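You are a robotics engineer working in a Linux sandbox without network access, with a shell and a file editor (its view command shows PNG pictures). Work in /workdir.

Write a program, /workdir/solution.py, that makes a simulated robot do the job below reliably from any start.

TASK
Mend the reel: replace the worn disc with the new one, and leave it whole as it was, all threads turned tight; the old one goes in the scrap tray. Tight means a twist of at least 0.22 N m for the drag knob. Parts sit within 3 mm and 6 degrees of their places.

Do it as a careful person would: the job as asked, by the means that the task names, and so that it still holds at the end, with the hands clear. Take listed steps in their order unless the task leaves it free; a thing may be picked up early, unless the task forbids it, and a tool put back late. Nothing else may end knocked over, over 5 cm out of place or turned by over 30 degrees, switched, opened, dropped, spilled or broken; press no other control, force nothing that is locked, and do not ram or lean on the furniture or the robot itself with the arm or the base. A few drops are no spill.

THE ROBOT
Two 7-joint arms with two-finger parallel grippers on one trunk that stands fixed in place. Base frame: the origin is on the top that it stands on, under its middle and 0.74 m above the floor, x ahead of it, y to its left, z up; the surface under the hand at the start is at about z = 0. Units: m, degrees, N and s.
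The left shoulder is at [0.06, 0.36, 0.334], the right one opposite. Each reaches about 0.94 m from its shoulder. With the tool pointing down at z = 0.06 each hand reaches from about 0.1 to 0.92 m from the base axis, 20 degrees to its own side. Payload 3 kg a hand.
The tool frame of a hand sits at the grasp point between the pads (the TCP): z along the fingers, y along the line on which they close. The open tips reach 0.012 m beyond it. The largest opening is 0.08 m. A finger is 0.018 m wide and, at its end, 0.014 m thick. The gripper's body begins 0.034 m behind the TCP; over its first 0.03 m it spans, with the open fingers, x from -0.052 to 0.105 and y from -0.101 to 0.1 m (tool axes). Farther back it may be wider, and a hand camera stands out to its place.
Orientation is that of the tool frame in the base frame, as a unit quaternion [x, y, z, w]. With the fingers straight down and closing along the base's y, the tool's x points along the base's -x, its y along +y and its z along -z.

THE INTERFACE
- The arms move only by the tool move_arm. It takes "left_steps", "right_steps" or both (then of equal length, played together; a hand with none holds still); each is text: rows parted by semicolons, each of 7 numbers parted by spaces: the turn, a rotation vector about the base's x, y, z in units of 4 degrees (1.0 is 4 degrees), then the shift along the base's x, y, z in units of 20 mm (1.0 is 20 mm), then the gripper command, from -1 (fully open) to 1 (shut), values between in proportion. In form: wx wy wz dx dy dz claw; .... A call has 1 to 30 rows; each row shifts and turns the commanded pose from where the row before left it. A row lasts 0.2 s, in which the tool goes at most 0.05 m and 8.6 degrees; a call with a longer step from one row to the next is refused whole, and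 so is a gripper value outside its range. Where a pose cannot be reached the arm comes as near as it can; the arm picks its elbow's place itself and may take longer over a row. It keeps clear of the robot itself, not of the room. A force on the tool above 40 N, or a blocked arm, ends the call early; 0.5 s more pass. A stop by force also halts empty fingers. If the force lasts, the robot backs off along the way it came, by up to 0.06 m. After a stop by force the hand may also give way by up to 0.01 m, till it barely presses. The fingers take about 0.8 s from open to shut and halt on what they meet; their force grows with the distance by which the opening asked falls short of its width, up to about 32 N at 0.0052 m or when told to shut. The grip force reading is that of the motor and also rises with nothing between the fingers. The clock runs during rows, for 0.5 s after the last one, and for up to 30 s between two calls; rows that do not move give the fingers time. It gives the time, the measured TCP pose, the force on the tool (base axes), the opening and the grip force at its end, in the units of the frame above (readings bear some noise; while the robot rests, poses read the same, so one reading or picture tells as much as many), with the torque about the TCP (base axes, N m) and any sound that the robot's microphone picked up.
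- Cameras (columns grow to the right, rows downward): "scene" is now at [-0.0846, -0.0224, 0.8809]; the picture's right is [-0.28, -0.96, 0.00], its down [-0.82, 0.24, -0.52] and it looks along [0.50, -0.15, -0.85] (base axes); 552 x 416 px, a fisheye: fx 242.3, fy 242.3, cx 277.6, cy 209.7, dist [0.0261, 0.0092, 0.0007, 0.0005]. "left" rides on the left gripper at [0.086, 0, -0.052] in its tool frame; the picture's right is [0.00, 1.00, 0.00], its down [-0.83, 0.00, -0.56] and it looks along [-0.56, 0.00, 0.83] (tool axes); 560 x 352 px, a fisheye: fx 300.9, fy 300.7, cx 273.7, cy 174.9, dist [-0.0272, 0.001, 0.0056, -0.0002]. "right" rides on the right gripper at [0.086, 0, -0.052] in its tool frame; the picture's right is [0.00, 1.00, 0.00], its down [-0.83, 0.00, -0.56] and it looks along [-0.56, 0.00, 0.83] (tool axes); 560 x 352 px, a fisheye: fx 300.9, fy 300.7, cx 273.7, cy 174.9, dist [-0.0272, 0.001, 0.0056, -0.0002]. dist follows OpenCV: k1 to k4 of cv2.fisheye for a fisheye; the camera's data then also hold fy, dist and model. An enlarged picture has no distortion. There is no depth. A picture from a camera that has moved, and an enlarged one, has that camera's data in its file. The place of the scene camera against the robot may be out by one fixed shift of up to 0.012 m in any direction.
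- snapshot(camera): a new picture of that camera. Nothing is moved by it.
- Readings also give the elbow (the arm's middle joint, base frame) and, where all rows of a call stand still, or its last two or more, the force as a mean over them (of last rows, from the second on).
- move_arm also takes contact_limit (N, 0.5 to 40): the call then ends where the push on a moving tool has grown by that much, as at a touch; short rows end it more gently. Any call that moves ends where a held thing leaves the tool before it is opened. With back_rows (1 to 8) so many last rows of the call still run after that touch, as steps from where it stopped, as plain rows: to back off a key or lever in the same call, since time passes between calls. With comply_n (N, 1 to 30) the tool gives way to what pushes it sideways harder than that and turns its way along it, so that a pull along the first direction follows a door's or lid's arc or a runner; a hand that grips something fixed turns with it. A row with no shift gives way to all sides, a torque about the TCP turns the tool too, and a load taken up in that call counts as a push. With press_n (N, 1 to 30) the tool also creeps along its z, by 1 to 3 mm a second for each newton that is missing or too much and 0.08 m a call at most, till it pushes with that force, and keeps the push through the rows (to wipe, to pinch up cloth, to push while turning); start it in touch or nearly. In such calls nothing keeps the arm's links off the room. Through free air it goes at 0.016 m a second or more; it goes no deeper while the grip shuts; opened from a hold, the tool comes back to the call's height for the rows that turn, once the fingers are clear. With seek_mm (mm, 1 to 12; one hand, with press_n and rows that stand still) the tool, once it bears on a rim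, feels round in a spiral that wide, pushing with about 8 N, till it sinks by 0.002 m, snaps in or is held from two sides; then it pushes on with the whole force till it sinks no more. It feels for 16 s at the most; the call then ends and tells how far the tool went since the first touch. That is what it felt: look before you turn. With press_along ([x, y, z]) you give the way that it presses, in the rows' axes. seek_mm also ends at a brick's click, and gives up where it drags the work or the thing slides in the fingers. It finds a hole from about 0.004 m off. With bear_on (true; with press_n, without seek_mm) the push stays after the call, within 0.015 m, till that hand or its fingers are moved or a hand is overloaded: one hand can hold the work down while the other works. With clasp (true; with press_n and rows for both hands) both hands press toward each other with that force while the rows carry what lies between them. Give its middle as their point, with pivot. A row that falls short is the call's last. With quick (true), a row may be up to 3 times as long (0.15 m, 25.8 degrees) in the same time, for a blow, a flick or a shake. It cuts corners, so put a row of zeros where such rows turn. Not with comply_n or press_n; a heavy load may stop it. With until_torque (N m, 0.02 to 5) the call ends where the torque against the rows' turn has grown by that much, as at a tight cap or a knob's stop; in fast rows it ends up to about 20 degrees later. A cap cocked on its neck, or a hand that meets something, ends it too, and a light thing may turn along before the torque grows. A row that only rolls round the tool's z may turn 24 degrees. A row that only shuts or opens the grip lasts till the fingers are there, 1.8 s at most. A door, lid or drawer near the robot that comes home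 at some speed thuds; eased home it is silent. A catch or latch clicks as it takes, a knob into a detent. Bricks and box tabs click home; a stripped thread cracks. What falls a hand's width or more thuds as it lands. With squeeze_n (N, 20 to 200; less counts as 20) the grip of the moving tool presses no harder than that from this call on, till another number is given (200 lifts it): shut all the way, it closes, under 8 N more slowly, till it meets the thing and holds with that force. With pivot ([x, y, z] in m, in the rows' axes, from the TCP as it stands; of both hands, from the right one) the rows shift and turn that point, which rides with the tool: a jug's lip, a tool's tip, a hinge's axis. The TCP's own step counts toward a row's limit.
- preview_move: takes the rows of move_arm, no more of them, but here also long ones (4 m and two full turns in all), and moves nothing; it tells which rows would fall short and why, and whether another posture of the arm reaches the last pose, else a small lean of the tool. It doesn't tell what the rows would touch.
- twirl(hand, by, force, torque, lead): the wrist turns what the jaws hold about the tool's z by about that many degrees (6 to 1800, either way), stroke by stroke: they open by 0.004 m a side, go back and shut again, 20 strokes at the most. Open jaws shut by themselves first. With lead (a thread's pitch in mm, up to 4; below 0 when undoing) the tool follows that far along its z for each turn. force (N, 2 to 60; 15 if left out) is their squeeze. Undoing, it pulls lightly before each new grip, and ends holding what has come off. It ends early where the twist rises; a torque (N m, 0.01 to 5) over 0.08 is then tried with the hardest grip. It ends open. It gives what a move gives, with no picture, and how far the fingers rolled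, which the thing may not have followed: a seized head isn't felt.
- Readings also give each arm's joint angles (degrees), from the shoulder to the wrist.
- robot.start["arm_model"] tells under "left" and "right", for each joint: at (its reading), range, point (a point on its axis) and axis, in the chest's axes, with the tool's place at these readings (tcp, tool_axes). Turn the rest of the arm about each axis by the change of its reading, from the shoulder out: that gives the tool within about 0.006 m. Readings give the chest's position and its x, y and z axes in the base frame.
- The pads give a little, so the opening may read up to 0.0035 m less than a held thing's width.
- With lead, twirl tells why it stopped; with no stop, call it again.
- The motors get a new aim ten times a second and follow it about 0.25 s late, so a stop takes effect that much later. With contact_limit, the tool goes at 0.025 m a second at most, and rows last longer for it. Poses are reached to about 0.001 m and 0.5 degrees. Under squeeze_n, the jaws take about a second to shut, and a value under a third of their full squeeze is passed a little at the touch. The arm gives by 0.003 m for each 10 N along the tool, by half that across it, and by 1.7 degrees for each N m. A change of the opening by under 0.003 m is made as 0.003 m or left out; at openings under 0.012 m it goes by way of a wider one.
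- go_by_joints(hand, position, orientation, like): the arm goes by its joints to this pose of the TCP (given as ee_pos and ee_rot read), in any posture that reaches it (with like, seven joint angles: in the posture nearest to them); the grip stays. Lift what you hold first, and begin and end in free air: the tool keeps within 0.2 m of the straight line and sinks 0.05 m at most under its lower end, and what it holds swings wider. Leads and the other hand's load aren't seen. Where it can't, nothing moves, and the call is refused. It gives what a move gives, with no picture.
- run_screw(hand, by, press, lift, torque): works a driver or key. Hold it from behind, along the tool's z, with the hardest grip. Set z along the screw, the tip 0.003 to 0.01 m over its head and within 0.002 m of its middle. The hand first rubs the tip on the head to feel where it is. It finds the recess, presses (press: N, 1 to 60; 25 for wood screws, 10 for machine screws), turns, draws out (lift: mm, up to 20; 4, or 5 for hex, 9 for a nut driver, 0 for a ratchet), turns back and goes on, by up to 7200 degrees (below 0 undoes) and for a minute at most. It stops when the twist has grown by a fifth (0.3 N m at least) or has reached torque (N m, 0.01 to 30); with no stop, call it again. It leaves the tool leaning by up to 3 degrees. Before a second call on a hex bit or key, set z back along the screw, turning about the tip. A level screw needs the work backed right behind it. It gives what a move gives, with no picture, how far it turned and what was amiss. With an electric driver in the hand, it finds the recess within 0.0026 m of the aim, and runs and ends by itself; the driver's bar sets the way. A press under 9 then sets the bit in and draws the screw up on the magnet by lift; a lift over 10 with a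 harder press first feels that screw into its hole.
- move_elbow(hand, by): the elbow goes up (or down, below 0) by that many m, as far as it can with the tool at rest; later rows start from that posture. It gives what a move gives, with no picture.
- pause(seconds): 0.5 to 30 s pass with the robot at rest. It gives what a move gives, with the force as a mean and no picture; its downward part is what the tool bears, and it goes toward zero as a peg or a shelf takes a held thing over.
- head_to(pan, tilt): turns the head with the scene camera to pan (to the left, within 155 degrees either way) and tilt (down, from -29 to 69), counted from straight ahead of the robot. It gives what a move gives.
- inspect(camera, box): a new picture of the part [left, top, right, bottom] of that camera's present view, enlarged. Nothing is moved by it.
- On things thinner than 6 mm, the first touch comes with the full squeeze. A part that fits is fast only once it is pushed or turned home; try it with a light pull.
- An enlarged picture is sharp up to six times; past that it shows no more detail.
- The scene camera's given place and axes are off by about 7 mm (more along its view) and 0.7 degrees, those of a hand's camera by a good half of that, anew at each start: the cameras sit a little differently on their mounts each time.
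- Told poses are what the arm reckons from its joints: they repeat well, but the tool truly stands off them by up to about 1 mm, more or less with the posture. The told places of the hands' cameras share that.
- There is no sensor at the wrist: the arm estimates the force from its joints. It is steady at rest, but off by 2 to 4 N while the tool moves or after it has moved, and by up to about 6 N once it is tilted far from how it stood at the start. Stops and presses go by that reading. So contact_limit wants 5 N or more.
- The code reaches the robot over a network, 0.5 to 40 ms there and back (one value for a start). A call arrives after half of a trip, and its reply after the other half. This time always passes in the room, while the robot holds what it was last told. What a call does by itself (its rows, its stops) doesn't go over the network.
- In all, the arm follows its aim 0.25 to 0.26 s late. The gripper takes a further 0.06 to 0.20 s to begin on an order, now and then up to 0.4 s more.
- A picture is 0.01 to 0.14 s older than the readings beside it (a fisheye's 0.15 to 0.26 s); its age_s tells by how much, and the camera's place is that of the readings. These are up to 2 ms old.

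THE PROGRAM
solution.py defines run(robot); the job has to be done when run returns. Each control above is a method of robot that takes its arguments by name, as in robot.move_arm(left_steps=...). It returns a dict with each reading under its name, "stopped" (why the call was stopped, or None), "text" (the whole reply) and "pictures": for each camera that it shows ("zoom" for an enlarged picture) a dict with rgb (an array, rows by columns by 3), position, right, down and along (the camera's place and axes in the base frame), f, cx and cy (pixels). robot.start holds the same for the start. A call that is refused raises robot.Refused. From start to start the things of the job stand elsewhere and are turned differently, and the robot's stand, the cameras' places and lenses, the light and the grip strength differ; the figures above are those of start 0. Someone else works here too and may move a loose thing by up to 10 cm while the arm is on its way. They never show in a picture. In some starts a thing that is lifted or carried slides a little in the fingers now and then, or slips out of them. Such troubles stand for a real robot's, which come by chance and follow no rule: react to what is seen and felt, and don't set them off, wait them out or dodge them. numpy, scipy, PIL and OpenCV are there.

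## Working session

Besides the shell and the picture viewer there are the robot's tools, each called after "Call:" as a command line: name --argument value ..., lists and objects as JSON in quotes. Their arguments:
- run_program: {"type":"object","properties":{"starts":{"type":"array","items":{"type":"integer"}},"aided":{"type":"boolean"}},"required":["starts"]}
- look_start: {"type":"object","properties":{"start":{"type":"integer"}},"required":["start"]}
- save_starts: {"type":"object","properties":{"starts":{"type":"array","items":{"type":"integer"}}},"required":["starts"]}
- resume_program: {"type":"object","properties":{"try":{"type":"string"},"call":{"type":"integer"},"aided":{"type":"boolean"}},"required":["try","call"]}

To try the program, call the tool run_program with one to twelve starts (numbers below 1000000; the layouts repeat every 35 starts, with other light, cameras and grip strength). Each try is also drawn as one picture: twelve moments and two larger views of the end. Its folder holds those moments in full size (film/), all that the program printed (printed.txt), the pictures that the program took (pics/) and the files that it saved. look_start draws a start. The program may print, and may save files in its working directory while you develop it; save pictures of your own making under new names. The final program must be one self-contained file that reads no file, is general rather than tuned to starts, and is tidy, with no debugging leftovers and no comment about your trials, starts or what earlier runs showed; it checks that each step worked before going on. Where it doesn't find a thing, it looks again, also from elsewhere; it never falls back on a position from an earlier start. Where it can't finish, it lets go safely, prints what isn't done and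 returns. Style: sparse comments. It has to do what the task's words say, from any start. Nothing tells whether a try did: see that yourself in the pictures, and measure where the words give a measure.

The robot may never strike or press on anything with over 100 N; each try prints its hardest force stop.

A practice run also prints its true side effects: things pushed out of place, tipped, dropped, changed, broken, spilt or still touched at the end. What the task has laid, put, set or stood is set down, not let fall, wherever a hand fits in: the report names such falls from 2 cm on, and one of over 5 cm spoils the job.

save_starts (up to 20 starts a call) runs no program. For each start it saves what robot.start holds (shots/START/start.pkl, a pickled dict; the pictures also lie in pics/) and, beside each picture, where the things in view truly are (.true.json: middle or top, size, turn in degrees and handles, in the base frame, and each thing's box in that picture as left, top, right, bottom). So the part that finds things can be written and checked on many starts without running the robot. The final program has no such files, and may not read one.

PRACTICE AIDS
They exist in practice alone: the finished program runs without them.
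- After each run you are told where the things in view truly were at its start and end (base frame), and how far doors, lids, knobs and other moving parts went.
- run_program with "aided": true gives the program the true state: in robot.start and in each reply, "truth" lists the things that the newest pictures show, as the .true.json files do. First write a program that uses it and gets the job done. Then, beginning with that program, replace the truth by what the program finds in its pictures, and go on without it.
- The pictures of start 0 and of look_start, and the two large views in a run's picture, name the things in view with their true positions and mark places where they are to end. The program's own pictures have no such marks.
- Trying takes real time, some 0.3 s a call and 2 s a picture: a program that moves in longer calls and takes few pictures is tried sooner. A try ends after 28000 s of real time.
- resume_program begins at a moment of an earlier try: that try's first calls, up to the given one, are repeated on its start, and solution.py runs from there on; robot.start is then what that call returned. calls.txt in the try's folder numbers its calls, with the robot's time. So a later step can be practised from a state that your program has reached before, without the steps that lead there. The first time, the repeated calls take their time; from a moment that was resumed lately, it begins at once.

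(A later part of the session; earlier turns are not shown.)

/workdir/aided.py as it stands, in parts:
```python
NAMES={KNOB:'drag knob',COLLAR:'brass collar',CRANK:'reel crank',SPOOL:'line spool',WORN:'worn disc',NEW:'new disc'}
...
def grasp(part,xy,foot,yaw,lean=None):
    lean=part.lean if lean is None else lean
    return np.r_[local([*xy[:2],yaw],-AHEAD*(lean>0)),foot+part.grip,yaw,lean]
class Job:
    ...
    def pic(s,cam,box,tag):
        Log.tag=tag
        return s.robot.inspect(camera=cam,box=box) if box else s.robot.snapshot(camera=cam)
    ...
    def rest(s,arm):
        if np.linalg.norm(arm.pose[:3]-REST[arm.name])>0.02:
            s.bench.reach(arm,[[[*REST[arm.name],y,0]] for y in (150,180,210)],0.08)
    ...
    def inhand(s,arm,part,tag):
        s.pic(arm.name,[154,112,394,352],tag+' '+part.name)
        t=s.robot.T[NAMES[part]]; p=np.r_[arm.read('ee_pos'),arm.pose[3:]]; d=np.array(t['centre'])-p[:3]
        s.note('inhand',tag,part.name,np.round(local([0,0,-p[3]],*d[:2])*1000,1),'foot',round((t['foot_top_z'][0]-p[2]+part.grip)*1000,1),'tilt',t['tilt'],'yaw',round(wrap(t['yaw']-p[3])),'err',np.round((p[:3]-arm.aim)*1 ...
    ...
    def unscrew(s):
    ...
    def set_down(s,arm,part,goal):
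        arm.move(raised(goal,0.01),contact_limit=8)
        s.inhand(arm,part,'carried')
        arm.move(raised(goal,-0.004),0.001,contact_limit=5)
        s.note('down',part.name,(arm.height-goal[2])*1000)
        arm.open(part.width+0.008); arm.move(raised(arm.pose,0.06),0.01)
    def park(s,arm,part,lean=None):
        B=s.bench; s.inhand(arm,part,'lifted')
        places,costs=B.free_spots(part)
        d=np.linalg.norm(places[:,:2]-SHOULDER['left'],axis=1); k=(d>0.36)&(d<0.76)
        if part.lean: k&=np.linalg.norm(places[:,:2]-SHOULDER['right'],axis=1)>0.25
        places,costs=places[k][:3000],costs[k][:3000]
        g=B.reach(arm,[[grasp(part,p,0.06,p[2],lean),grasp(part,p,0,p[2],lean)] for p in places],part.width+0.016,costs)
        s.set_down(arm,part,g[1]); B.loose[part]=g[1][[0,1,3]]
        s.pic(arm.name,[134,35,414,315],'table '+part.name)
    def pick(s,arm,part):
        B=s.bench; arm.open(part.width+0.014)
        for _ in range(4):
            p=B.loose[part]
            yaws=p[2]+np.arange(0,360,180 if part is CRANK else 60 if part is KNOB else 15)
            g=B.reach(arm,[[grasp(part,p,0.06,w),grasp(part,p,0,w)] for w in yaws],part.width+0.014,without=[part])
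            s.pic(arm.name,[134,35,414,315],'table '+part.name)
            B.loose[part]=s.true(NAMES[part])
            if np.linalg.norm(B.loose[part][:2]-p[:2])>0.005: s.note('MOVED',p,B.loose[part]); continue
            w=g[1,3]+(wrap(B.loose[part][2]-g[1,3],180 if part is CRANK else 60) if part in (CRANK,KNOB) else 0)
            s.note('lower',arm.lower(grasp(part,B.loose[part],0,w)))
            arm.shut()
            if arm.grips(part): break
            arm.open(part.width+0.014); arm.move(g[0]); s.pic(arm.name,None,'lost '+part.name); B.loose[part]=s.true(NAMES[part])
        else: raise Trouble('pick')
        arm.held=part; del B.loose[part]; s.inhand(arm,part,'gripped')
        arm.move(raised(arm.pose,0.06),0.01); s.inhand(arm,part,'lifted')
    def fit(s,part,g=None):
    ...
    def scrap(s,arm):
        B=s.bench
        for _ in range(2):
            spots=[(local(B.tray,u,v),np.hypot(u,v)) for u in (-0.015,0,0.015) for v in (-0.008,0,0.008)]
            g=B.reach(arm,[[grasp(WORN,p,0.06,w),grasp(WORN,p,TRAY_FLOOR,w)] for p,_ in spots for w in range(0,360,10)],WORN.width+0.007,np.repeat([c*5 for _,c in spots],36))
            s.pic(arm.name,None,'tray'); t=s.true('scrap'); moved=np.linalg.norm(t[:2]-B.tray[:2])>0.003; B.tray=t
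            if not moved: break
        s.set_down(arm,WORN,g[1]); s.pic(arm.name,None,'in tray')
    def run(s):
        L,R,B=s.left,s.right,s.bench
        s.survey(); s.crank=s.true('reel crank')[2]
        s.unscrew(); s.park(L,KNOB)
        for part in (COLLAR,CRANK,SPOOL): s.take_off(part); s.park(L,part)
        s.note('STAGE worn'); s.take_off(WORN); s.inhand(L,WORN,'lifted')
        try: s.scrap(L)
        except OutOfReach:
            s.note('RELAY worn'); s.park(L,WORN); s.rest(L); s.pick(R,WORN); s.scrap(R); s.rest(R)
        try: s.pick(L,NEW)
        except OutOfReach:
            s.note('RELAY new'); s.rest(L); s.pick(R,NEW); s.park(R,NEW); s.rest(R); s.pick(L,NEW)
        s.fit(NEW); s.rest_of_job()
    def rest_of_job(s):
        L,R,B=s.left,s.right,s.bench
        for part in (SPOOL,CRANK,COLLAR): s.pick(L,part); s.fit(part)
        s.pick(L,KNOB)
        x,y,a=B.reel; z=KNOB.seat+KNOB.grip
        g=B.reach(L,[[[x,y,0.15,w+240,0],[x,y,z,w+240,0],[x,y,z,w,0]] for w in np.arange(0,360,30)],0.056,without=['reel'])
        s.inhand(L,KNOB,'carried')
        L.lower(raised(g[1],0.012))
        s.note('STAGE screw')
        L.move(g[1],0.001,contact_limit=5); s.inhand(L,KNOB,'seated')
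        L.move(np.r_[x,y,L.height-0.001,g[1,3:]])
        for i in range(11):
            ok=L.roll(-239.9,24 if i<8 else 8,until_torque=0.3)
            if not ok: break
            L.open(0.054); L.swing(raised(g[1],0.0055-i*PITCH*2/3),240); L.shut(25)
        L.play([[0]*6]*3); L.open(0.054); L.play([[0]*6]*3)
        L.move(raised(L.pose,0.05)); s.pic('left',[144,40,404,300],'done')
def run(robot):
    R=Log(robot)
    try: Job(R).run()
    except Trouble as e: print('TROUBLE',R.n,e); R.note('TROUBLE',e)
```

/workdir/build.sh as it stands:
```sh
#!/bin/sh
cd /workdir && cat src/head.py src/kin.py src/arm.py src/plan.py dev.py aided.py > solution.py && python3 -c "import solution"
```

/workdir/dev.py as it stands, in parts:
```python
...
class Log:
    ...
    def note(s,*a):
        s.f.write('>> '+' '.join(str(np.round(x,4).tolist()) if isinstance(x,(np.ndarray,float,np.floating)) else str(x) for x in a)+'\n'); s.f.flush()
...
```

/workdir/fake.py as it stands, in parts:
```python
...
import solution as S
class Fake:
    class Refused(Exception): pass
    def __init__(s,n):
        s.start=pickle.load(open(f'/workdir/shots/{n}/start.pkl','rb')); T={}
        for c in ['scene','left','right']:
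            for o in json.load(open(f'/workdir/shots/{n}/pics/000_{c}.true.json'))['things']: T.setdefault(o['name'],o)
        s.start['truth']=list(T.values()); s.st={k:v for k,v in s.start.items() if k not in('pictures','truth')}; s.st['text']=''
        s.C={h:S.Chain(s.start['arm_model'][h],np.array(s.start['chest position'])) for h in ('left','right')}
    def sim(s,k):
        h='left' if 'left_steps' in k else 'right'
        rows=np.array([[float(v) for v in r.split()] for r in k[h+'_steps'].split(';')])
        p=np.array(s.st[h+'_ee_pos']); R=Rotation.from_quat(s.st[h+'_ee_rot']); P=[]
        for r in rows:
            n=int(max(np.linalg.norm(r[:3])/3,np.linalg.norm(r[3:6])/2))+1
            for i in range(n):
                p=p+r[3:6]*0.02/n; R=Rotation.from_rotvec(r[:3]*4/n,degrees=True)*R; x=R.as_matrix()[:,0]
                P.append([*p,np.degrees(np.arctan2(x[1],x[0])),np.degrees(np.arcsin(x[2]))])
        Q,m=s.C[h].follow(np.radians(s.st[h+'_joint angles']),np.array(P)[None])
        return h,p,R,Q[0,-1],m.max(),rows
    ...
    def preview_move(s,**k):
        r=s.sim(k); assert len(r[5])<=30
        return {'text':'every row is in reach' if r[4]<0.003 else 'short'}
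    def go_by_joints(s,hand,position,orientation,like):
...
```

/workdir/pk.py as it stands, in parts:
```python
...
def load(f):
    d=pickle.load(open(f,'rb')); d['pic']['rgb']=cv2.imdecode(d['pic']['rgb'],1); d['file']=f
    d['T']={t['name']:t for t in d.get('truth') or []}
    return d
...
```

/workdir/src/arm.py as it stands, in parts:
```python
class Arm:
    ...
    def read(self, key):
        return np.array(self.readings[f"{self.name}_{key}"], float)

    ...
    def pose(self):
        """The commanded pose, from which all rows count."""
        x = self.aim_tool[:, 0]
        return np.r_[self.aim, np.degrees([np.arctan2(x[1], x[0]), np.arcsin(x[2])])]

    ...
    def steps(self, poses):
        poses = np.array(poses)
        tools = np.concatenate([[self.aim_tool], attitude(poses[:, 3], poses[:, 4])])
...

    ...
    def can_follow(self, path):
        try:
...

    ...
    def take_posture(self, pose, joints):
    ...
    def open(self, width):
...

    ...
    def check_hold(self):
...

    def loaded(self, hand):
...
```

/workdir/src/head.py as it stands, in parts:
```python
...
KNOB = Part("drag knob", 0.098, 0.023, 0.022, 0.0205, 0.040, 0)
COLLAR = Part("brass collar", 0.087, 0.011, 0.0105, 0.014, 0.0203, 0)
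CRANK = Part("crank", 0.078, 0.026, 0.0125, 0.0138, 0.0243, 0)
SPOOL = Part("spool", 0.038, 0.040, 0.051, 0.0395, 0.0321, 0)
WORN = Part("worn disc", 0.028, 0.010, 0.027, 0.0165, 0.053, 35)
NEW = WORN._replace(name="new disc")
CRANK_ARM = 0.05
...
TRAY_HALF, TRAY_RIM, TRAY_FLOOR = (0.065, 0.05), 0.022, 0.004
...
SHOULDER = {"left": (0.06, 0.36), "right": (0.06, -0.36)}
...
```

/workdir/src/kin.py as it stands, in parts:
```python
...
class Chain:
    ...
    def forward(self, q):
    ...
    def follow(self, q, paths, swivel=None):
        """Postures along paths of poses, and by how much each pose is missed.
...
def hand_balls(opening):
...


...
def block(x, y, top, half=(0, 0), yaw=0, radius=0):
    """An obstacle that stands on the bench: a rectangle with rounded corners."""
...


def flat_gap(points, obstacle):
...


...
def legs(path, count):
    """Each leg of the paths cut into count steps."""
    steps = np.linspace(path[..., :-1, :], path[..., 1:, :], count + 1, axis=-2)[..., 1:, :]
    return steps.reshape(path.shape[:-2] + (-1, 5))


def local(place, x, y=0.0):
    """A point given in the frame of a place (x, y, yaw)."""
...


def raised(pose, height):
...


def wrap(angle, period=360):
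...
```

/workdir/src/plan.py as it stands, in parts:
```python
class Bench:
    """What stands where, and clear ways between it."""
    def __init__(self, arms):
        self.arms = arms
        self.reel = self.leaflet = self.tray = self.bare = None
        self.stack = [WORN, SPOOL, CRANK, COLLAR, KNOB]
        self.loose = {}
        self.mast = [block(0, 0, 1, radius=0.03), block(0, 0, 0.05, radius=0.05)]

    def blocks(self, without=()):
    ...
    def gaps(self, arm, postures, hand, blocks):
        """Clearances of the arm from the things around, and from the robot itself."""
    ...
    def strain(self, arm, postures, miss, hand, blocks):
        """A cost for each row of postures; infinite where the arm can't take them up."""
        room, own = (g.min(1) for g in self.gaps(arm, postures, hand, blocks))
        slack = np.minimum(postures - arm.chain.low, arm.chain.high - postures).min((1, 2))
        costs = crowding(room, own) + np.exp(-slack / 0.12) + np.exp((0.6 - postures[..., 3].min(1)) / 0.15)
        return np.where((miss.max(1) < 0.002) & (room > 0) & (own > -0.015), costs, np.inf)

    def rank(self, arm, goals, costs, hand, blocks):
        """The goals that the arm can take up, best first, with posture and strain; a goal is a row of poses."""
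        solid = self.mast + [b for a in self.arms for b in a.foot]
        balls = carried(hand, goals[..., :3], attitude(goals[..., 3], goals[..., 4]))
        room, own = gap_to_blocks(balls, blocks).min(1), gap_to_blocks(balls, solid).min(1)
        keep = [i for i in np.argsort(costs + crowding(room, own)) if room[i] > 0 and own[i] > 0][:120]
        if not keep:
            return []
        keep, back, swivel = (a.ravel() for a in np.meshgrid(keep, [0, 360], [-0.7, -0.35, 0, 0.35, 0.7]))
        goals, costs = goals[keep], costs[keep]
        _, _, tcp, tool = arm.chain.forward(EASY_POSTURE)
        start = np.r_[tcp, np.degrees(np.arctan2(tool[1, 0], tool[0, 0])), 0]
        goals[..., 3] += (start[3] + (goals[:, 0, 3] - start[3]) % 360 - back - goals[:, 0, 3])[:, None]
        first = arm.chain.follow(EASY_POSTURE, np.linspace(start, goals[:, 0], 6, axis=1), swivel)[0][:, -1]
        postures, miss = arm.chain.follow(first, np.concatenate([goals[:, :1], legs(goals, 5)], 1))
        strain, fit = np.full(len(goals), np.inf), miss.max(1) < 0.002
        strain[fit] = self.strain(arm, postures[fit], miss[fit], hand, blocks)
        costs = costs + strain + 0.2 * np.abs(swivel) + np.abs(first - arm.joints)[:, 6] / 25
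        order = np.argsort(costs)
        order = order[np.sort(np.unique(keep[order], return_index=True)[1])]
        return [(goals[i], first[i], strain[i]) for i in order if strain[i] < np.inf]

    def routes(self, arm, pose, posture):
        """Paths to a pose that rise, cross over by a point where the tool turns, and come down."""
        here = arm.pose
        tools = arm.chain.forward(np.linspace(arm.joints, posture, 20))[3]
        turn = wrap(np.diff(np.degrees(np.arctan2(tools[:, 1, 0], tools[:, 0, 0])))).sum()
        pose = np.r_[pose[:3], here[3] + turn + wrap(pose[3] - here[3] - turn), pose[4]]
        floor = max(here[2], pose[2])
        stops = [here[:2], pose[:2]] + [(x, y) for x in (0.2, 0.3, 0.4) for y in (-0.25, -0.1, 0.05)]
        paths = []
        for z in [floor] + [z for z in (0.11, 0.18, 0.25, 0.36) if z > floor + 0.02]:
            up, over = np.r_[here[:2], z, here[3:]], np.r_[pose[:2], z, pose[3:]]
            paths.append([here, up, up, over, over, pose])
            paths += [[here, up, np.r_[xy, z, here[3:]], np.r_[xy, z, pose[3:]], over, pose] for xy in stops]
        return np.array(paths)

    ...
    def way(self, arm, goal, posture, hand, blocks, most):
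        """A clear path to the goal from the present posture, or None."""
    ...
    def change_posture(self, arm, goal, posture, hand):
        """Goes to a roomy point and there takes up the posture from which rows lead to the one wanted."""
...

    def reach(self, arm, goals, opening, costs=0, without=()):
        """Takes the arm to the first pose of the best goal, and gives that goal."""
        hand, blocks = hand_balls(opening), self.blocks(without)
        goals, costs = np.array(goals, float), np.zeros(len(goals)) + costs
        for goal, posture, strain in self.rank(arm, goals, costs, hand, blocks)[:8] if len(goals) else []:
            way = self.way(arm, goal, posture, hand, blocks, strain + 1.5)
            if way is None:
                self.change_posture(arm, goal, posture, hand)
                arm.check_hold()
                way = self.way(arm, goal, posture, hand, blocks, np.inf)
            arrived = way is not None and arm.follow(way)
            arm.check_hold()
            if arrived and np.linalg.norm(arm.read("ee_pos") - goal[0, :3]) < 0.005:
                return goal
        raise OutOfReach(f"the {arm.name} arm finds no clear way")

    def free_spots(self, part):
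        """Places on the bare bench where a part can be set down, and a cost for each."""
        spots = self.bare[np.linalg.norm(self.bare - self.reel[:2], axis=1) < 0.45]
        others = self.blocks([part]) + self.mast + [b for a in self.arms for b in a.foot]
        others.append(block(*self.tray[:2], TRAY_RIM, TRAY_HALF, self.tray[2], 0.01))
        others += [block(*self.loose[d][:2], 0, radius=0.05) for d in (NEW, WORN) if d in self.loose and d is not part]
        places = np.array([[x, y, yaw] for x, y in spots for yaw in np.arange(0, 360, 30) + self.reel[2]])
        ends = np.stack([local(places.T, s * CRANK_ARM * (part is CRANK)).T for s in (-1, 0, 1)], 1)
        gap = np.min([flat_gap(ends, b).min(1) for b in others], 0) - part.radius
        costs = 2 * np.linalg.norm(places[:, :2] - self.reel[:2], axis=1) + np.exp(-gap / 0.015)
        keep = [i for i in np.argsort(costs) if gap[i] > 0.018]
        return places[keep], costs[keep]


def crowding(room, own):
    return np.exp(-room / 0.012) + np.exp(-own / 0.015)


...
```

```bash
cd /workdir && cat > t_dbg.py <<'E'
import sys,os,numpy as np
import fake; from fake import S
np.set_printoptions(precision=3,suppress=True,linewidth=200)
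S.Arm.grips=lambda s,p:True; S.Job.inhand=lambda *a:None
t0=S.Job.true
S.Job.true=lambda s,n: next((v for p,v in s.bench.loose.items() if S.NAMES[p]==n),None) if any(S.NAMES[p]==n for p in s.bench.loose) else t0(s,n)
p0=S.Bench.reach; h0=S.Bench.hazard
def hz(s,arm,paths,postures,miss,hand,margin):
    room,own=s.gaps(arm,postures,hand,s.blocks()); print('margin',margin,'q',np.degrees(arm.joints).round(),'room0',room[0,0],'own0',own[0,0])
    sc=np.minimum(room.min(1)-0.01,own.min(1)+0.02)-miss.max(1)
    for i in np.argsort(-sc)[:4]: print(paths[i,2],paths[i,3,3],'miss',miss[i].max().round(4),miss[i].argmax(),'room',room[i].min().round(3),room[i].argmin(),room[i,24:-24].min().round(3),'own',own[i].min().round(3),own[i].argmin())
    return h0(s,arm,paths,postures,miss,hand,margin)
def plan(s,arm,goals,opening,costs=0,without=()):
    try: return p0(s,arm,goals,opening,costs,without)
    except S.OutOfReach:
        r=s.rank(arm,np.array(goals,float),np.zeros(len(goals))+costs,S.hand_balls(opening),s.blocks(without))[0]; print(r)
        S.Bench.hazard=hz; s.change_posture(arm,r[0],r[1],S.hand_balls(opening)); s.way(arm,r[0],r[1],S.hand_balls(opening),s.blocks(without),np.inf); S.Bench.hazard=h0
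        raise S.Trouble
S.Bench.reach=plan
os.chdir('tmp')
for n in sys.argv[1:]:
    try: S.Job(S.Log(fake.Fake(n))).run()
    except S.Trouble: pass
E
python3 t_dbg.py 15 19
```

```text
(array([[  0.297,  -0.127,   0.143, 135.   ,   0.   ],
       [  0.297,  -0.127,   0.092, 135.   ,   0.   ]]), array([ 1.118,  0.273,  0.   ,  2.254, -0.   ,  0.614,  0.332]), np.float64(0.004650782559154459))
margin 0.03 q [ 17.  17.  47. 153. -41.  19.  57.] room0 0.044065677286909556 own0 0.059688423
[  0.18   -0.02    0.143 135.      0.   ] 135.0 miss 0.0011 9 room 0.025 44 0.071 own 0.001 35
[  0.2     0.05    0.143 135.      0.   ] 135.0 miss 0.0011 9 room 0.025 45 0.025 own 0.006 9
[  0.297  -0.127   0.18  135.      0.   ] 135.0 miss 0.0015 6 room 0.025 60 0.032 own 0.004 6
[  0.18  -0.02   0.18 135.     0.  ] 135.0 miss 0.0015 6 room 0.025 60 0.076 own 0.0 35
margin 0 q [ 17.  17.  47. 153. -41.  19.  57.] room0 0.044065677286909556 own0 0.059688423
[  0.2     0.05    0.143 135.      0.   ] 135.0 miss 0.0011 9 room 0.025 45 0.115 own 0.006 9
[  0.18  -0.02   0.18 135.     0.  ] 135.0 miss 0.0015 6 room 0.025 60 0.062 own 0.004 6
[  0.297  -0.127   0.18  135.      0.   ] 135.0 miss 0.0015 6 room 0.025 60 0.062 own 0.004 6
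[  0.18  -0.02   0.18 135.     0.  ] 135.0 miss 0.0015 6 room 0.025 60 0.111 own 0.004 6
(array([[   0.289,   -0.395,    0.076, -100.   ,   35.   ],
       [   0.289,   -0.395,    0.017, -100.   ,   35.   ]]), array([ 0.576,  1.233,  0.836,  1.442, -0.985,  0.336, -3.221]), np.float64(0.3710535315656963))
margin 0.03 q [ -17.   35.   44.  152. -154.  -18. -140.] room0 0.04583340145472957 own0 0.040375523
[   0.2    -0.1     0.18 -140.     35.  ] -100.0 miss 0.0194 24 room 0.036 24 0.036 own 0.006 12
[   0.2     0.05    0.11 -140.     35.  ] -100.0 miss 0.0002 43 room 0.005 24 0.005 own -0.007 35
[   0.2    -0.1     0.11 -140.     35.  ] -100.0 miss 0.0003 24 room -0.007 38 -0.005 own 0.04 0
[   0.2      0.05     0.076 -140.      35.   ] -100.0 miss 0.0092 49 room -0.005 24 -0.005 own 0.006 35
margin 0 q [ -17.   35.   44.  152. -154.  -18. -140.] room0 0.04583340145472957 own0 0.040375523
[   0.2     0.05    0.11 -140.     35.  ] -100.0 miss 0.0 42 room 0.005 24 0.005 own 0.04 0
[   0.152    0.128    0.11  -140.      35.   ] -100.0 miss 0.0 37 room 0.009 42 0.068 own -0.032 36
[   0.2      0.05     0.076 -140.      35.   ] -100.0 miss 0.0 42 room -0.005 24 -0.005 own 0.04 0
[   0.152    0.128    0.076 -140.      35.   ] -100.0 miss 0.0 48 room -0.005 43 0.043 own -0.018 36
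```

```bash
cd /workdir && python3 - <<'E'
s=open('src/plan.py').read()
s=s.replace('''        costs = crowding(room, own) + np.exp(-slack / 0.12) + np.exp((0.6 - postures[..., 3].min(1)) / 0.15)
''','''        elbow = np.minimum(postures[..., 3] - 0.6, 2.65 - postures[..., 3]).min(1)
        costs = crowding(room, own) + np.exp(-slack / 0.12) + np.exp(-elbow / 0.12)
''')
s=s.replace('''            up, over = np.r_[here[:2], z, here[3:]], np.r_[pose[:2], z, pose[3:]]
            paths.append([here, up, up, over, over, pose])
            paths += [[here, up, np.r_[xy, z, here[3:]], np.r_[xy, z, pose[3:]], over, pose] for xy in stops]
''','''            for first, last in {(z, z), (here[2], z), (z, pose[2])}:
                up, over = np.r_[here[:2], first, here[3:]], np.r_[pose[:2], last, pose[3:]]
                paths.append([here, up, up, over, over, pose])
                paths += [[here, up, np.r_[xy, z, here[3:]], np.r_[xy, z, pose[3:]], over, pose] for xy in stops]
''')
open('src/plan.py','w').write(s)
s=open('fake.py').read()
s=s.replace('''        s.start=pickle.load(''','''        seed=int(n); n=seed%20
        s.start=pickle.load(''')
s=s.replace('''        s.start['truth']=list''','''        if seed>=20: shuffle(T,seed)
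        s.start['truth']=list''')
s=s.replace('class Fake:','''LAY=list(json.load(open('/workdir/layouts.json')).values()) if isinstance(json.load(open('/workdir/layouts.json')),dict) else json.load(open('/workdir/layouts.json'))
SOLID=[S.block(0,0,1,radius=0.05)]+[S.block(0.02,y,1,(0.04,0),radius=0.075) for y in (-.36,.36)]
def shuffle(T,seed):
    rng=np.random.default_rng(seed); reel=np.array(LAY[rng.integers(20)]['reel'])
    def pick(k):
        l=LAY[rng.integers(20)]; d=S.local([0,0,-l['reel'][2]],*(np.array(l[k][:2])-l['reel'][:2]))+rng.normal(0,0.008,2)
        return np.r_[S.local(reel,*d),l[k][2]-l['reel'][2]+reel[2]]
    while True:
        d,t,l=pick('disc'),pick('tray'),pick('leaf'); lb=S.block(*l[:2],1,(0.21,0.0965),l[2])
        if min(S.flat_gap(d,b) for b in SOLID+[lb])>0.055 and min(S.flat_gap(t,b) for b in SOLID+[lb])>0.07 and d[0]>0.02 and t[0]>0: break
    for k,v in (('new disc',d),('scrap',t),('leaflet',l),('line spool',reel),('reel crank',reel),('drag knob',reel)):
        T[k]=dict(name=k,centre=[*v[:2],0],yaw=v[2])
class Fake:''')
s=s.replace('''    for n in sys.argv[1:]:''','''    pk=S.Job.pick
    def pick(s,arm,part):
        B=s.bench
        if rng.random()<0.25 and part not in moved:
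            for _ in range(50):
                a=rng.random()*7; p=B.loose[part][:2]+rng.uniform(0.04,0.1)*np.array([np.cos(a),np.sin(a)])
                if min(S.flat_gap(p,b) for b in B.blocks([part])+SOLID+[S.block(*B.tray[:2],1,S.TRAY_HALF,B.tray[2])])>part.radius+0.02+0.04*(part is S.CRANK):
                    B.loose[part][:2]=p; moved.append(part); break
        return pk(s,arm,part)
    S.Job.pick=pick
    for n in sys.argv[1:]:
        rng=np.random.default_rng(int(n)); moved=[]''')
open('fake.py','w').write(s)
E
./build.sh; export OMP_NUM_THREADS=1 OPENBLAS_NUM_THREADS=1; (python3 fake.py $(seq 0 2 59) > tmp/a.txt 2>&1 &  python3 fake.py $(seq 1 2 59) > tmp/b.txt 2>&1; wait); cat tmp/a.txt tmp/b.txt | grep -v 'ok.*\[\]'; tail -3 tmp/a.txt
```

```text
   fail left ['park'] crank [] goals 914 ranked 120 [0.2, 0.05, 0.143, -30.0, 0.0] [0.2, 0.02, 0.074, -210.0, 0.0]
0 the left arm finds no clear way 20 83 gbj 2 []
   fail left ['rest_of_job', 'pick', 'pick'] None ['brass collar'] goals 24 ranked 0 [0.297, -0.127, 0.143, -45.0, 0.0] 
2 the left arm finds no clear way 13 241 gbj 3 []
   fail left ['scrap'] worn disc [] goals 324 ranked 39 [0.17, -0.054, 0.146, 90.0, 35.0] [0.067, 0.163, 0.076, -190.0, 35.0]
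4 ok 30 497 gbj 2 ['>> RELAY worn']
   fail left ['scrap'] worn disc [] goals 324 ranked 35 [0.229, -0.06, 0.146, 135.0, 35.0] [0.028, 0.164, 0.076, -200.0, 35.0]
   fail left ['rest_of_job', 'pick', 'pick'] None ['crank'] goals 2 ranked 0 [0.226, -0.057, 0.168, 105.0, 0.0] 
10 the left arm finds no clear way 28 280 gbj 2 ['>> RELAY worn']
   fail left ['rest_of_job', 'pick', 'pick'] None ['spool'] goals 24 ranked 21 [0.22, -0.104, 0.146, 90.0, 35.0] [0.04, -0.18, 0.1, 135.0, 0.0]
24 the left arm finds no clear way 27 200 gbj 2 []
   fail left ['rest_of_job', 'pick', 'pick'] None ['spool'] goals 24 ranked 0 [0.229, -0.06, 0.146, 135.0, 35.0] 
26 the left arm finds no clear way 10 187 gbj 2 []
   fail left ['rest_of_job', 'pick', 'pick'] None ['spool'] goals 24 ranked 21 [0.32, -0.196, 0.146, -90.0, 35.0] [0.06, -0.18, 0.1, 225.0, 0.0]
28 the left arm finds no clear way 22 197 gbj 2 []
   fail left ['park'] spool [] goals 0 ranked 0 [0.22, -0.1, 0.168, 120.0, 0.0] 
36 the left arm finds no clear way 6 114 gbj 1 []
   fail left ['scrap'] worn disc [] goals 324 ranked 43 [0.17, -0.054, 0.146, 90.0, 35.0] [0.091, 0.163, 0.076, -190.0, 35.0]
   fail left ['rest_of_job', 'pick', 'pick'] None ['crank'] goals 2 ranked 2 [0.17, -0.05, 0.168, 30.0, 0.0] [-0.029, -0.175, 0.074, 90.0, 0.0]
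38 the left arm finds no clear way 32 308 gbj 5 ['>> RELAY worn']
   fail left ['rest_of_job', 'pick', 'pick'] None ['brass collar'] goals 24 ranked 0 [0.17, -0.15, 0.143, -90.0, 0.0] 
52 the left arm finds no clear way 11 282 gbj 1 []
   fail left ['park'] spool [] goals 336 ranked 93 [0.27, -0.05, 0.168, 150.0, 0.0] [0.12, -0.08, 0.1, -30.0, 0.0]
54 the left arm finds no clear way 16 111 gbj 1 []
   fail left ['park'] spool [] goals 648 ranked 94 [0.22, -0.1, 0.168, -0.0, 0.0] [0.3, 0.08, 0.1, -210.0, 0.0]
56 the left arm finds no clear way 14 105 gbj 0 []
   fail left ['scrap'] worn disc [] goals 324 ranked 42 [0.229, -0.06, 0.146, 135.0, 35.0] [0.01, 0.173, 0.076, -210.0, 35.0]
   fail left ['rest_of_job', 'pick', 'pick'] None ['spool'] goals 24 ranked 24 [0.229, -0.06, 0.146, 135.0, 35.0] [0.065, -0.15, 0.1, 150.0, 0.0]
58 the left arm finds no clear way 30 239 gbj 2 ['>> RELAY worn']
   fail left ['rest_of_job', 'pick', 'pick'] None ['crank'] goals 2 ranked 2 [0.32, -0.2, 0.168, 150.0, -0.0] [0.012, -0.164, 0.074, 240.0, 0.0]
1 the left arm finds no clear way 12 216 gbj 1 []
   fail left ['rest_of_job', 'pick', 'pick'] None ['brass collar'] goals 24 ranked 0 [0.22, -0.1, 0.143, 90.0, 0.0] 
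3 the left arm finds no clear way 22 285 gbj 2 []
   fail left ['park'] crank [] goals 1464 ranked 120 [0.2, 0.05, 0.143, -180.0, 0.0] [0.36, 0.14, 0.074, -180.0, 0.0]
7 the left arm finds no clear way 18 84 gbj 1 []
   fail left ['fit', 'over_reel'] new disc ['reel'] goals 10 ranked 10 [0.409, -0.207, 0.076, 46.0, 35.0] [0.229, -0.13, 0.146, 135.0, 35.0]
11 the left arm finds no clear way 23 178 gbj 1 []
   fail left ['pick', 'pick'] None ['new disc'] goals 24 ranked 4 [0.152, 0.128, 0.076, -140.0, 35.0] [0.291, -0.397, 0.076, 215.0, 35.0]
   fail left ['rest'] None [] goals 3 ranked 3 [0.152, 0.128, 0.076, -140.0, 35.0] [0.4, 0.3, 0.44, 150.0, 0.0]
19 the left arm finds no clear way 19 164 gbj 1 ['>> RELAY new']
   fail left ['park'] spool [] goals 180 ranked 81 [0.22, -0.15, 0.168, 60.0, 0.0] [0.06, -0.18, 0.1, 60.0, 0.0]
23 the left arm finds no clear way 20 122 gbj 0 []
   fail left ['scrap'] worn disc [] goals 324 ranked 35 [0.229, -0.06, 0.146, 135.0, 35.0] [0.025, 0.166, 0.076, -210.0, 35.0]
25 ok 31 458 gbj 4 ['>> RELAY worn']
   fail left ['park'] spool [] goals 84 ranked 74 [0.22, -0.15, 0.168, 30.0, 0.0] [0.12, 0.0, 0.1, 330.0, 0.0]
27 the left arm finds no clear way 18 123 gbj 2 []
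   fail left ['park'] spool [] goals 84 ranked 11 [0.22, -0.1, 0.168, 60.0, 0.0] [0.04, -0.16, 0.1, 150.0, 0.0]
37 the left arm finds no clear way 15 117 gbj 1 []
   fail left ['pick', 'pick'] None ['new disc'] goals 24 ranked 3 [0.16, 0.121, 0.076, -150.0, 35.0] [0.255, -0.358, 0.076, 225.0, 35.0]
   fail left ['rest'] None [] goals 3 ranked 3 [0.16, 0.121, 0.076, -150.0, 35.0] [0.4, 0.3, 0.44, 150.0, 0.0]
39 the left arm finds no clear way 11 164 gbj 1 ['>> RELAY new']
   fail left ['pick', 'pick'] None ['new disc'] goals 24 ranked 0 [0.419, 0.064, 0.076, -180.0, 35.0] 
41 ok 15 426 gbj 1 ['>> RELAY new']
   fail left ['scrap'] worn disc [] goals 324 ranked 14 [0.229, -0.06, 0.146, 135.0, 35.0] [0.113, 0.185, 0.076, 90.0, 35.0]
   fail left ['park'] worn disc [] goals 552 ranked 53 [0.229, -0.06, 0.146, 135.0, 35.0] [0.536, -0.201, 0.076, 15.0, 35.0]
43 the left arm finds no clear way 31 139 gbj 1 ['>> RELAY worn']
   fail left ['scrap'] worn disc [] goals 324 ranked 42 [0.229, -0.06, 0.146, 135.0, 35.0] [0.01, 0.173, 0.076, -210.0, 35.0]
   fail left ['rest_of_job', 'pick', 'pick'] None ['spool'] goals 24 ranked 24 [0.229, -0.06, 0.146, 135.0, 35.0] [0.065, -0.15, 0.1, 150.0, 0.0]
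58 the left arm finds no clear way 30 239 gbj 2 ['>> RELAY worn']
```

```bash
cd /workdir && python3 - <<'E'
s=open('src/plan.py').read()
s=s.replace('2.65 - postures','2.85 - postures')
a=s.index('    def routes('); b=s.index('    def reach(')
s=s[:a]+'''    def stopovers(self, a, b, count):
        """Points to pass between two poses: over the line between them, and scattered over the bench."""
        floor = max(a[2], b[2])
        points = self.random.uniform([0.14, -0.5, floor], [0.55, 0.4, max(floor, 0.42)], (count, 3))
        line = [(*(a + s * (b - a))[:2], max(floor, z)) for s in (0, 0.5, 1) for z in (0, 0.12, 0.19, 0.26, 0.38)]
        points[:len(line)] = line
        return points

    def hazard(self, arm, postures, miss, hand, margin=0.012):
        """A cost for each passage through a row of postures; its ends may be closer to things than its middle."""
        room, own = self.gaps(arm, postures, arm.loaded(hand), self.blocks())
        tcp = arm.chain.forward(postures)[2]
        needed = np.full(room.shape, margin)
        for end in (0, -1):
            away = np.linalg.norm(tcp - tcp[:, [end]], axis=-1)
            needed = np.minimum(needed, room[:, [end]] - 0.002 + 0.05 * away)
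        clear = (miss.max(1) < 0.003) & (room > needed).all(1) & (own.min(1) > -0.018)
        length = np.linalg.norm(np.diff(tcp, axis=1), axis=-1).sum(1) + np.abs(np.diff(postures, axis=1)).sum((1, 2)) / 40
        return np.where(clear, length + crowding(room.min(1) - 0.01, own.min(1)), np.inf)

    def way(self, arm, goal, posture, hand, blocks, most):
        """A clear path for rows from the present posture to the goal, or None."""
        here = arm.pose
        tools = arm.chain.forward(np.linspace(arm.joints, posture, 20))[3]
        turn = wrap(np.diff(np.degrees(np.arctan2(tools[:, 1, 0], tools[:, 0, 0])))).sum()
        goal = goal + [0, 0, 0, 360 * np.round((here[3] + turn - goal[0, 3]) / 360), 0]
        paths = []
        for point in self.stopovers(here, goal[0], 50):
            for share, rise in ((0.5, (1, 1)), (0, (1, 1)), (0, self.random.random(2))):
                up, over = (raised(p, r * (point[2] - p[2])) for p, r in zip((here, goal[0]), rise))
                turns = [np.r_[point, (here + s * (goal[0] - here))[3:]] for s in (share, 1 - share)]
                paths.append([here, up, *turns, over, *goal])
        paths = np.array(paths)
        postures, miss = arm.chain.follow(arm.joints, legs(paths, 12))
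        costs = self.strain(arm, postures[:, 60::2], miss[:, 60:], hand, blocks)
        costs += self.hazard(arm, postures[:, :61], miss, hand)
        for i in np.argsort(costs)[:6]:
            if costs[i] < most and arm.can_follow(paths[i]):
                return paths[i, :6]

    def change_posture(self, arm, goal, posture, hand):
        """Goes by rows into free air, and there by the joints to a posture from which rows lead to the one wanted."""
        points, ends = self.stopovers(arm.pose, goal[0], 120), []
        for pose, joints in ((arm.pose, arm.joints), (goal[0], posture)):
            paths = np.array([[pose, raised(pose, rise * (p[2] - pose[2])), [*p, pose[3], lean * pose[4]]]
                              for p in points for rise, lean in ((1, 1), self.random.random(2))])
            postures, miss = arm.chain.follow(joints, legs(paths, 12))
            last = postures[:, -1]
            room, own = self.gaps(arm, last, arm.loaded(hand), self.blocks())
            slack = np.minimum(last - arm.chain.low, arm.chain.high - last).min(1)
            costs = self.hazard(arm, postures, miss, hand) + crowding(room - 0.04, own - 0.02)
            costs[(room < 0.04) | (own < 0.01) | (slack < 0.1)] = np.inf
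            order = np.argsort(costs)[:np.isfinite(costs).sum()]
            ends.append([(costs[i], paths[i], last[i]) for i in np.r_[order[:8], order[8:80:6]]])
        pairs = [(a, b) for a in ends[0] for b in ends[1]]
        if not pairs:
            return None
        swings = np.array([np.linspace(a[2], b[2], 25) for a, b in pairs])
        room, own = (g.min(1) for g in self.gaps(arm, swings, arm.loaded(hand), self.blocks()))
        costs = np.array([a[0] + b[0] + np.linalg.norm(a[1][2, :3] - b[1][2, :3]) for a, b in pairs])
        costs += crowding(room - 0.05, own - 0.01)
        for i in [i for i in np.argsort(costs) if room[i] > 0.035 and own[i] > 0][:10]:
            (_, out, _), (_, back, joints) = pairs[i]
            if arm.can_follow(out):
                if arm.follow(out) and arm.take_posture(back[-1], joints):
                    return back[::-1] if arm.can_follow(np.r_[back[::-1], goal[1:]]) else None
                break

'''+s[b:]
s=s.replace('''                self.change_posture(arm, goal, posture, hand)
                arm.check_hold()
                way = self.way(arm, goal, posture, hand, blocks, np.inf)
''','''                way = self.change_posture(arm, goal, posture, hand)
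                arm.check_hold()
            if way is None:
                way = self.way(arm, goal, posture, hand, blocks, np.inf)
''')
s=s.replace("np.concatenate([goals[:, :1], legs(goals, 5)], 1)","legs(goals, 5)")
s=s.replace("        self.loose = {}\n","        self.loose = {}\n        self.random = np.random.default_rng(0)\n")
open('src/plan.py','w').write(s)
s=open('src/kin.py').read()
s=s.replace('''"""Each leg of the paths cut into count steps."""''','''"""The paths with each leg cut into count steps."""''').replace("    return steps.reshape(path.shape[:-2] + (-1, 5))","    return np.concatenate([path[..., :1, :], steps.reshape(path.shape[:-2] + (-1, 5))], -2)")
open('src/kin.py','w').write(s)
s=open('fake.py').read()
s=s.replace("np.linalg.norm(r[:3])/3,np.linalg.norm(r[3:6])/2","np.linalg.norm(r[:3])/2,np.linalg.norm(r[3:6])/1").replace("r[4]<0.003","r[4]<0.004")
open('fake.py','w').write(s)

s=open('aided.py').read()
a=s.index('    def park('); b=s.index('    def pick(')
s=s[:a]+'''    def spots(s,part,lean=None):
        B=s.bench; places,costs=B.free_spots(part)
        return np.array([[grasp(part,p,0.06,p[2],lean),grasp(part,p,0,p[2],lean)] for p in places]),costs
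    def allot(s):
        B=s.bench
        for part in (SPOOL,CRANK,KNOB,COLLAR):
            for goal,_,_ in B.rank(s.left,*s.spots(part),hand_balls(part.width+0.016),B.blocks())[:1]:
                B.loose[part]=goal[1,[0,1,3]]
        s.note('allot',[(p.name,v.round(3).tolist()) for p,v in B.loose.items()])
    def park(s,arm,part):
        B=s.bench; s.inhand(arm,part,'lifted'); B.loose.pop(part,None)
        goals,costs=s.spots(part,round(arm.pose[4]/5)*5)
        g=B.reach(arm,goals,part.width+0.016,costs)
        s.set_down(arm,part,g[1]); B.loose[part]=g[1][[0,1,3]]
        s.pic(arm.name,[134,35,414,315],'table '+part.name)
    def fetch(s,part):
        L,R=s.left,s.right
        try: return s.pick(L,part)
        except OutOfReach: pass
        s.note('RELAY',part.name)
        try: s.pick(L,part,(0,20,35)); s.park(L,part)
        except OutOfReach:
            s.note('RELAY right'); s.rest(L); s.pick(R,part,(0,20,35)); s.park(R,part); s.rest(R)
        s.pick(L,part)
'''+s[b:]
s=s.replace("def pick(s,arm,part):","def pick(s,arm,part,leans=None):")
s=s.replace("g=B.reach(arm,[[grasp(part,p,0.06,w),grasp(part,p,0,w)] for w in yaws],","g=B.reach(arm,[[grasp(part,p,0.06,w,l),grasp(part,p,0,w,l)] for w in yaws for l in leans or [part.lean]],")
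s=s.replace("grasp(part,B.loose[part],0,w)","grasp(part,B.loose[part],0,w,g[1,4])")
s=s.replace("s.unscrew(); s.park","s.allot(); s.unscrew(); s.park")
a=s.index('        try: s.pick(L,NEW)'); b=s.index('        s.fit(NEW)')
s=s[:a]+"        s.fetch(NEW)\n"+s[b:]
s=s.replace("s.pick(L,part); s.fit(part)","s.fetch(part); s.fit(part)").replace("s.pick(L,KNOB)","s.fetch(KNOB)")
s=s.replace('''s.note('RELAY worn'); s.park(L,WORN); s.rest(L); s.pick(R,WORN); s.scrap(R); s.rest(R)''','''s.note('RELAY worn'); s.park(L,WORN); s.rest(L); s.pick(R,WORN,[0]); s.scrap(R); s.rest(R)''')
s=s.replace("grasp(WORN,p,0.06,w),grasp(WORN,p,TRAY_FLOOR,w)","grasp(WORN,p,0.06,w,round(arm.pose[4]/5)*5),grasp(WORN,p,TRAY_FLOOR,w,round(arm.pose[4]/5)*5)")
open('aided.py','w').write(s)
s=open('fake.py').read()
s=s.replace("def pick(s,arm,part):","def pick(s,arm,part,*a_):").replace("return pk(s,arm,part)","return pk(s,arm,part,*a_)")
open('fake.py','w').write(s)

s=open('src/plan.py').read()
a=s.index('    def free_spots('); b=s.index('def crowding(')
s=s[:a]+'''    def free_spots(self, part):
        """Places on the bare bench where the left hand can take a part up again, and a cost for each."""
        robot = self.mast + [b for a in self.arms for b in a.foot]
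        others = self.blocks([part]) + robot + [block(*self.tray[:2], TRAY_RIM, TRAY_HALF, self.tray[2], 0.005)]
        others += [block(*self.loose[d][:2], 0, radius=0.045) for d in (NEW, WORN) if d in self.loose and d is not part]
        places = np.array([[x, y, yaw] for x, y in self.bare for yaw in np.arange(0, 360, 45) + self.reel[2]])
        ends = np.stack([local(places.T, s * CRANK_ARM * (part is CRANK)).T for s in (-1, 0, 1)], 1)
        gap = np.min([flat_gap(ends, b).min(1) for b in others], 0) - part.radius
        reach = np.linalg.norm(places[:, :2] - SHOULDER["left"], axis=1)
        costs = np.linalg.norm(places[:, :2] - self.reel[:2], axis=1) + np.exp(-gap / 0.015)
        costs += np.exp((0.33 - reach) / 0.04) + np.exp((reach - 0.78) / 0.04)
        costs += np.exp(1 - np.min([flat_gap(places, b) for b in robot], 0) / 0.06)
        keep = np.flatnonzero((gap > 0.012) & (reach > 0.32) & (reach < 0.78))
        return places[keep], costs[keep] + 0.05 * self.random.random(len(keep))


'''+s[b:]
open('src/plan.py','w').write(s)
E
cat > ft.sh <<'E'
export OMP_NUM_THREADS=1 OPENBLAS_NUM_THREADS=1
(python3 fake.py $(seq $1 2 $2) > tmp/a.txt 2>&1 &  python3 fake.py $(seq $(($1+1)) 2 $2) > tmp/b.txt 2>&1; wait); cat tmp/a.txt tmp/b.txt | grep -v 'ok.*\[\]' | sed "s/'rest_of_job', //; s/'pick', 'pick'/pick/"; tail -1 tmp/a.txt
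E
./build.sh; bash ft.sh 0 49
```

```text
Still running in the background as job /tmp/bash_jobs.1000/f202e07366a6 (pid 2715).
```

```bash
cd /workdir; ls /tmp/bash_jobs.1000/f202e07366a6; cat /tmp/bash_jobs.1000/f202e07366a6/rc 2>/dev/null; cat tmp/a.txt tmp/b.txt | cut -c1-200
```

```text
pid
rc
stderr
stdout
waiter
0
0 ok 35 409 gbj 3 []
   fail left ['rest_of_job', 'fetch', 'pick', 'pick'] None ['drag knob'] goals 6 ranked 0 [0.297, -0.127, 0.143, 135.0, 0.0] 
2 ok 25 435 gbj 7 ['>> RELAY drag knob']
   fail left ['scrap'] worn disc [] goals 324 ranked 39 [0.17, -0.054, 0.146, 90.0, 35.0] [0.067, 0.163, 0.076, -190.0, 35.0]
   fail right ['pick', 'pick'] None ['worn disc'] goals 24 ranked 10 [0.28, -0.58, 0.44, 150.0, 0.0] [0.164, -0.2, 0.076, -375.0, 0.0]
4 the right arm finds no clear way 42 179 gbj 3 ['>> RELAY worn']
6 ok 20 407 gbj 3 []
8 ok 22 399 gbj 4 []
10 ok 32 400 gbj 4 []
12 ok 23 415 gbj 5 []
14 ok 22 393 gbj 6 []
16 ok 19 387 gbj 2 []
18 ok 18 406 gbj 1 []
20 ok 20 403 gbj 4 []
22 ok 21 409 gbj 5 []
24 ok 22 417 gbj 5 []
26 ok 24 424 gbj 8 []
28 ok 18 403 gbj 2 []
30 ok 26 419 gbj 8 []
32 ok 21 410 gbj 4 []
34 ok 18 394 gbj 1 []
36 ok 20 400 gbj 4 []
   fail left ['scrap'] worn disc [] goals 324 ranked 43 [0.17, -0.054, 0.146, 90.0, 35.0] [0.107, 0.165, 0.076, -180.0, 35.0]
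38 ok 51 501 gbj 15 ['>> RELAY worn']
   fail left ['rest_of_job', 'fetch', 'pick', 'pick'] None ['brass collar'] goals 24 ranked 0 [0.226, -0.127, 0.143, 135.0, 0.0] 
40 ok 29 483 gbj 11 ['>> RELAY brass collar']
42 ok 17 411 gbj 1 []
44 ok 16 396 gbj 0 []
46 ok 22 405 gbj 6 []
48 ok 19 417 gbj 6 []
1 ok 20 398 gbj 0 []
   fail left ['scrap'] worn disc [] goals 324 ranked 70 [0.22, -0.096, 0.146, -90.0, 35.0] [0.136, 0.12, 0.076, -150.0, 35.0]
   fail right ['pick', 'pick'] None ['worn disc'] goals 24 ranked 3 [0.28, -0.58, 0.44, 150.0, -0.0] [0.017, -0.197, 0.076, -285.0, 0.0]
3 the right arm finds no clear way 40 199 gbj 7 ['>> RELAY worn']
   fail left ['rest_of_job', 'fetch', 'pick', 'pick'] None ['drag knob'] goals 6 ranked 0 [0.226, -0.057, 0.143, 75.0, -0.0] 
   fail left ['rest_of_job', 'fetch', 'pick', 'pick'] None ['drag knob'] goals 18 ranked 0 [0.226, -0.057, 0.143, 75.0, -0.0] 
   fail right ['rest_of_job', 'fetch', 'pick', 'pick'] None ['drag knob'] goals 18 ranked 0 [0.28, -0.58, 0.44, 150.0, 0.0] 
5 the right arm finds no clear way 18 274 gbj 1 ['>> RELAY drag knob', '>> RELAY right']
7 ok 36 417 gbj 5 []
9 ok 18 399 gbj 0 []
11 ok 24 426 gbj 7 []
13 ok 19 399 gbj 1 []
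15 ok 20 384 gbj 3 []
17 ok 20 417 gbj 3 []
19 ok 23 418 gbj 7 []
21 ok 20 406 gbj 4 []
   fail left ['park'] crank [] goals 980 ranked 120 [0.22, -0.15, 0.143, 90.0, 0.0] [0.54, 0.34, 0.074, 135.0, 0.0]
23 the left arm finds no clear way 22 85 gbj 1 []
25 ok 27 399 gbj 2 []
27 ok 22 438 gbj 4 []
29 ok 18 393 gbj 0 []
31 ok 21 388 gbj 4 []
33 ok 22 390 gbj 4 []
35 ok 23 422 gbj 6 []
37 ok 25 431 gbj 7 []
39 ok 21 426 gbj 5 []
   fail left ['fetch', 'pick', 'pick'] None ['new disc'] goals 24 ranked 0 [0.419, 0.064, 0.076, 180.0, 35.0] 
   fail left ['fetch', 'pick', 'pick'] None ['new disc'] goals 72 ranked 0 [0.419, 0.064, 0.076, 180.0, 35.0] 
41 ok 21 434 gbj 1 ['>> RELAY new disc', '>> RELAY right']
43 ok 23 406 gbj 5 []
45 ok 18 383 gbj 0 []
47 ok 18 403 gbj 1 []
49 ok 22 420 gbj 1 []
```

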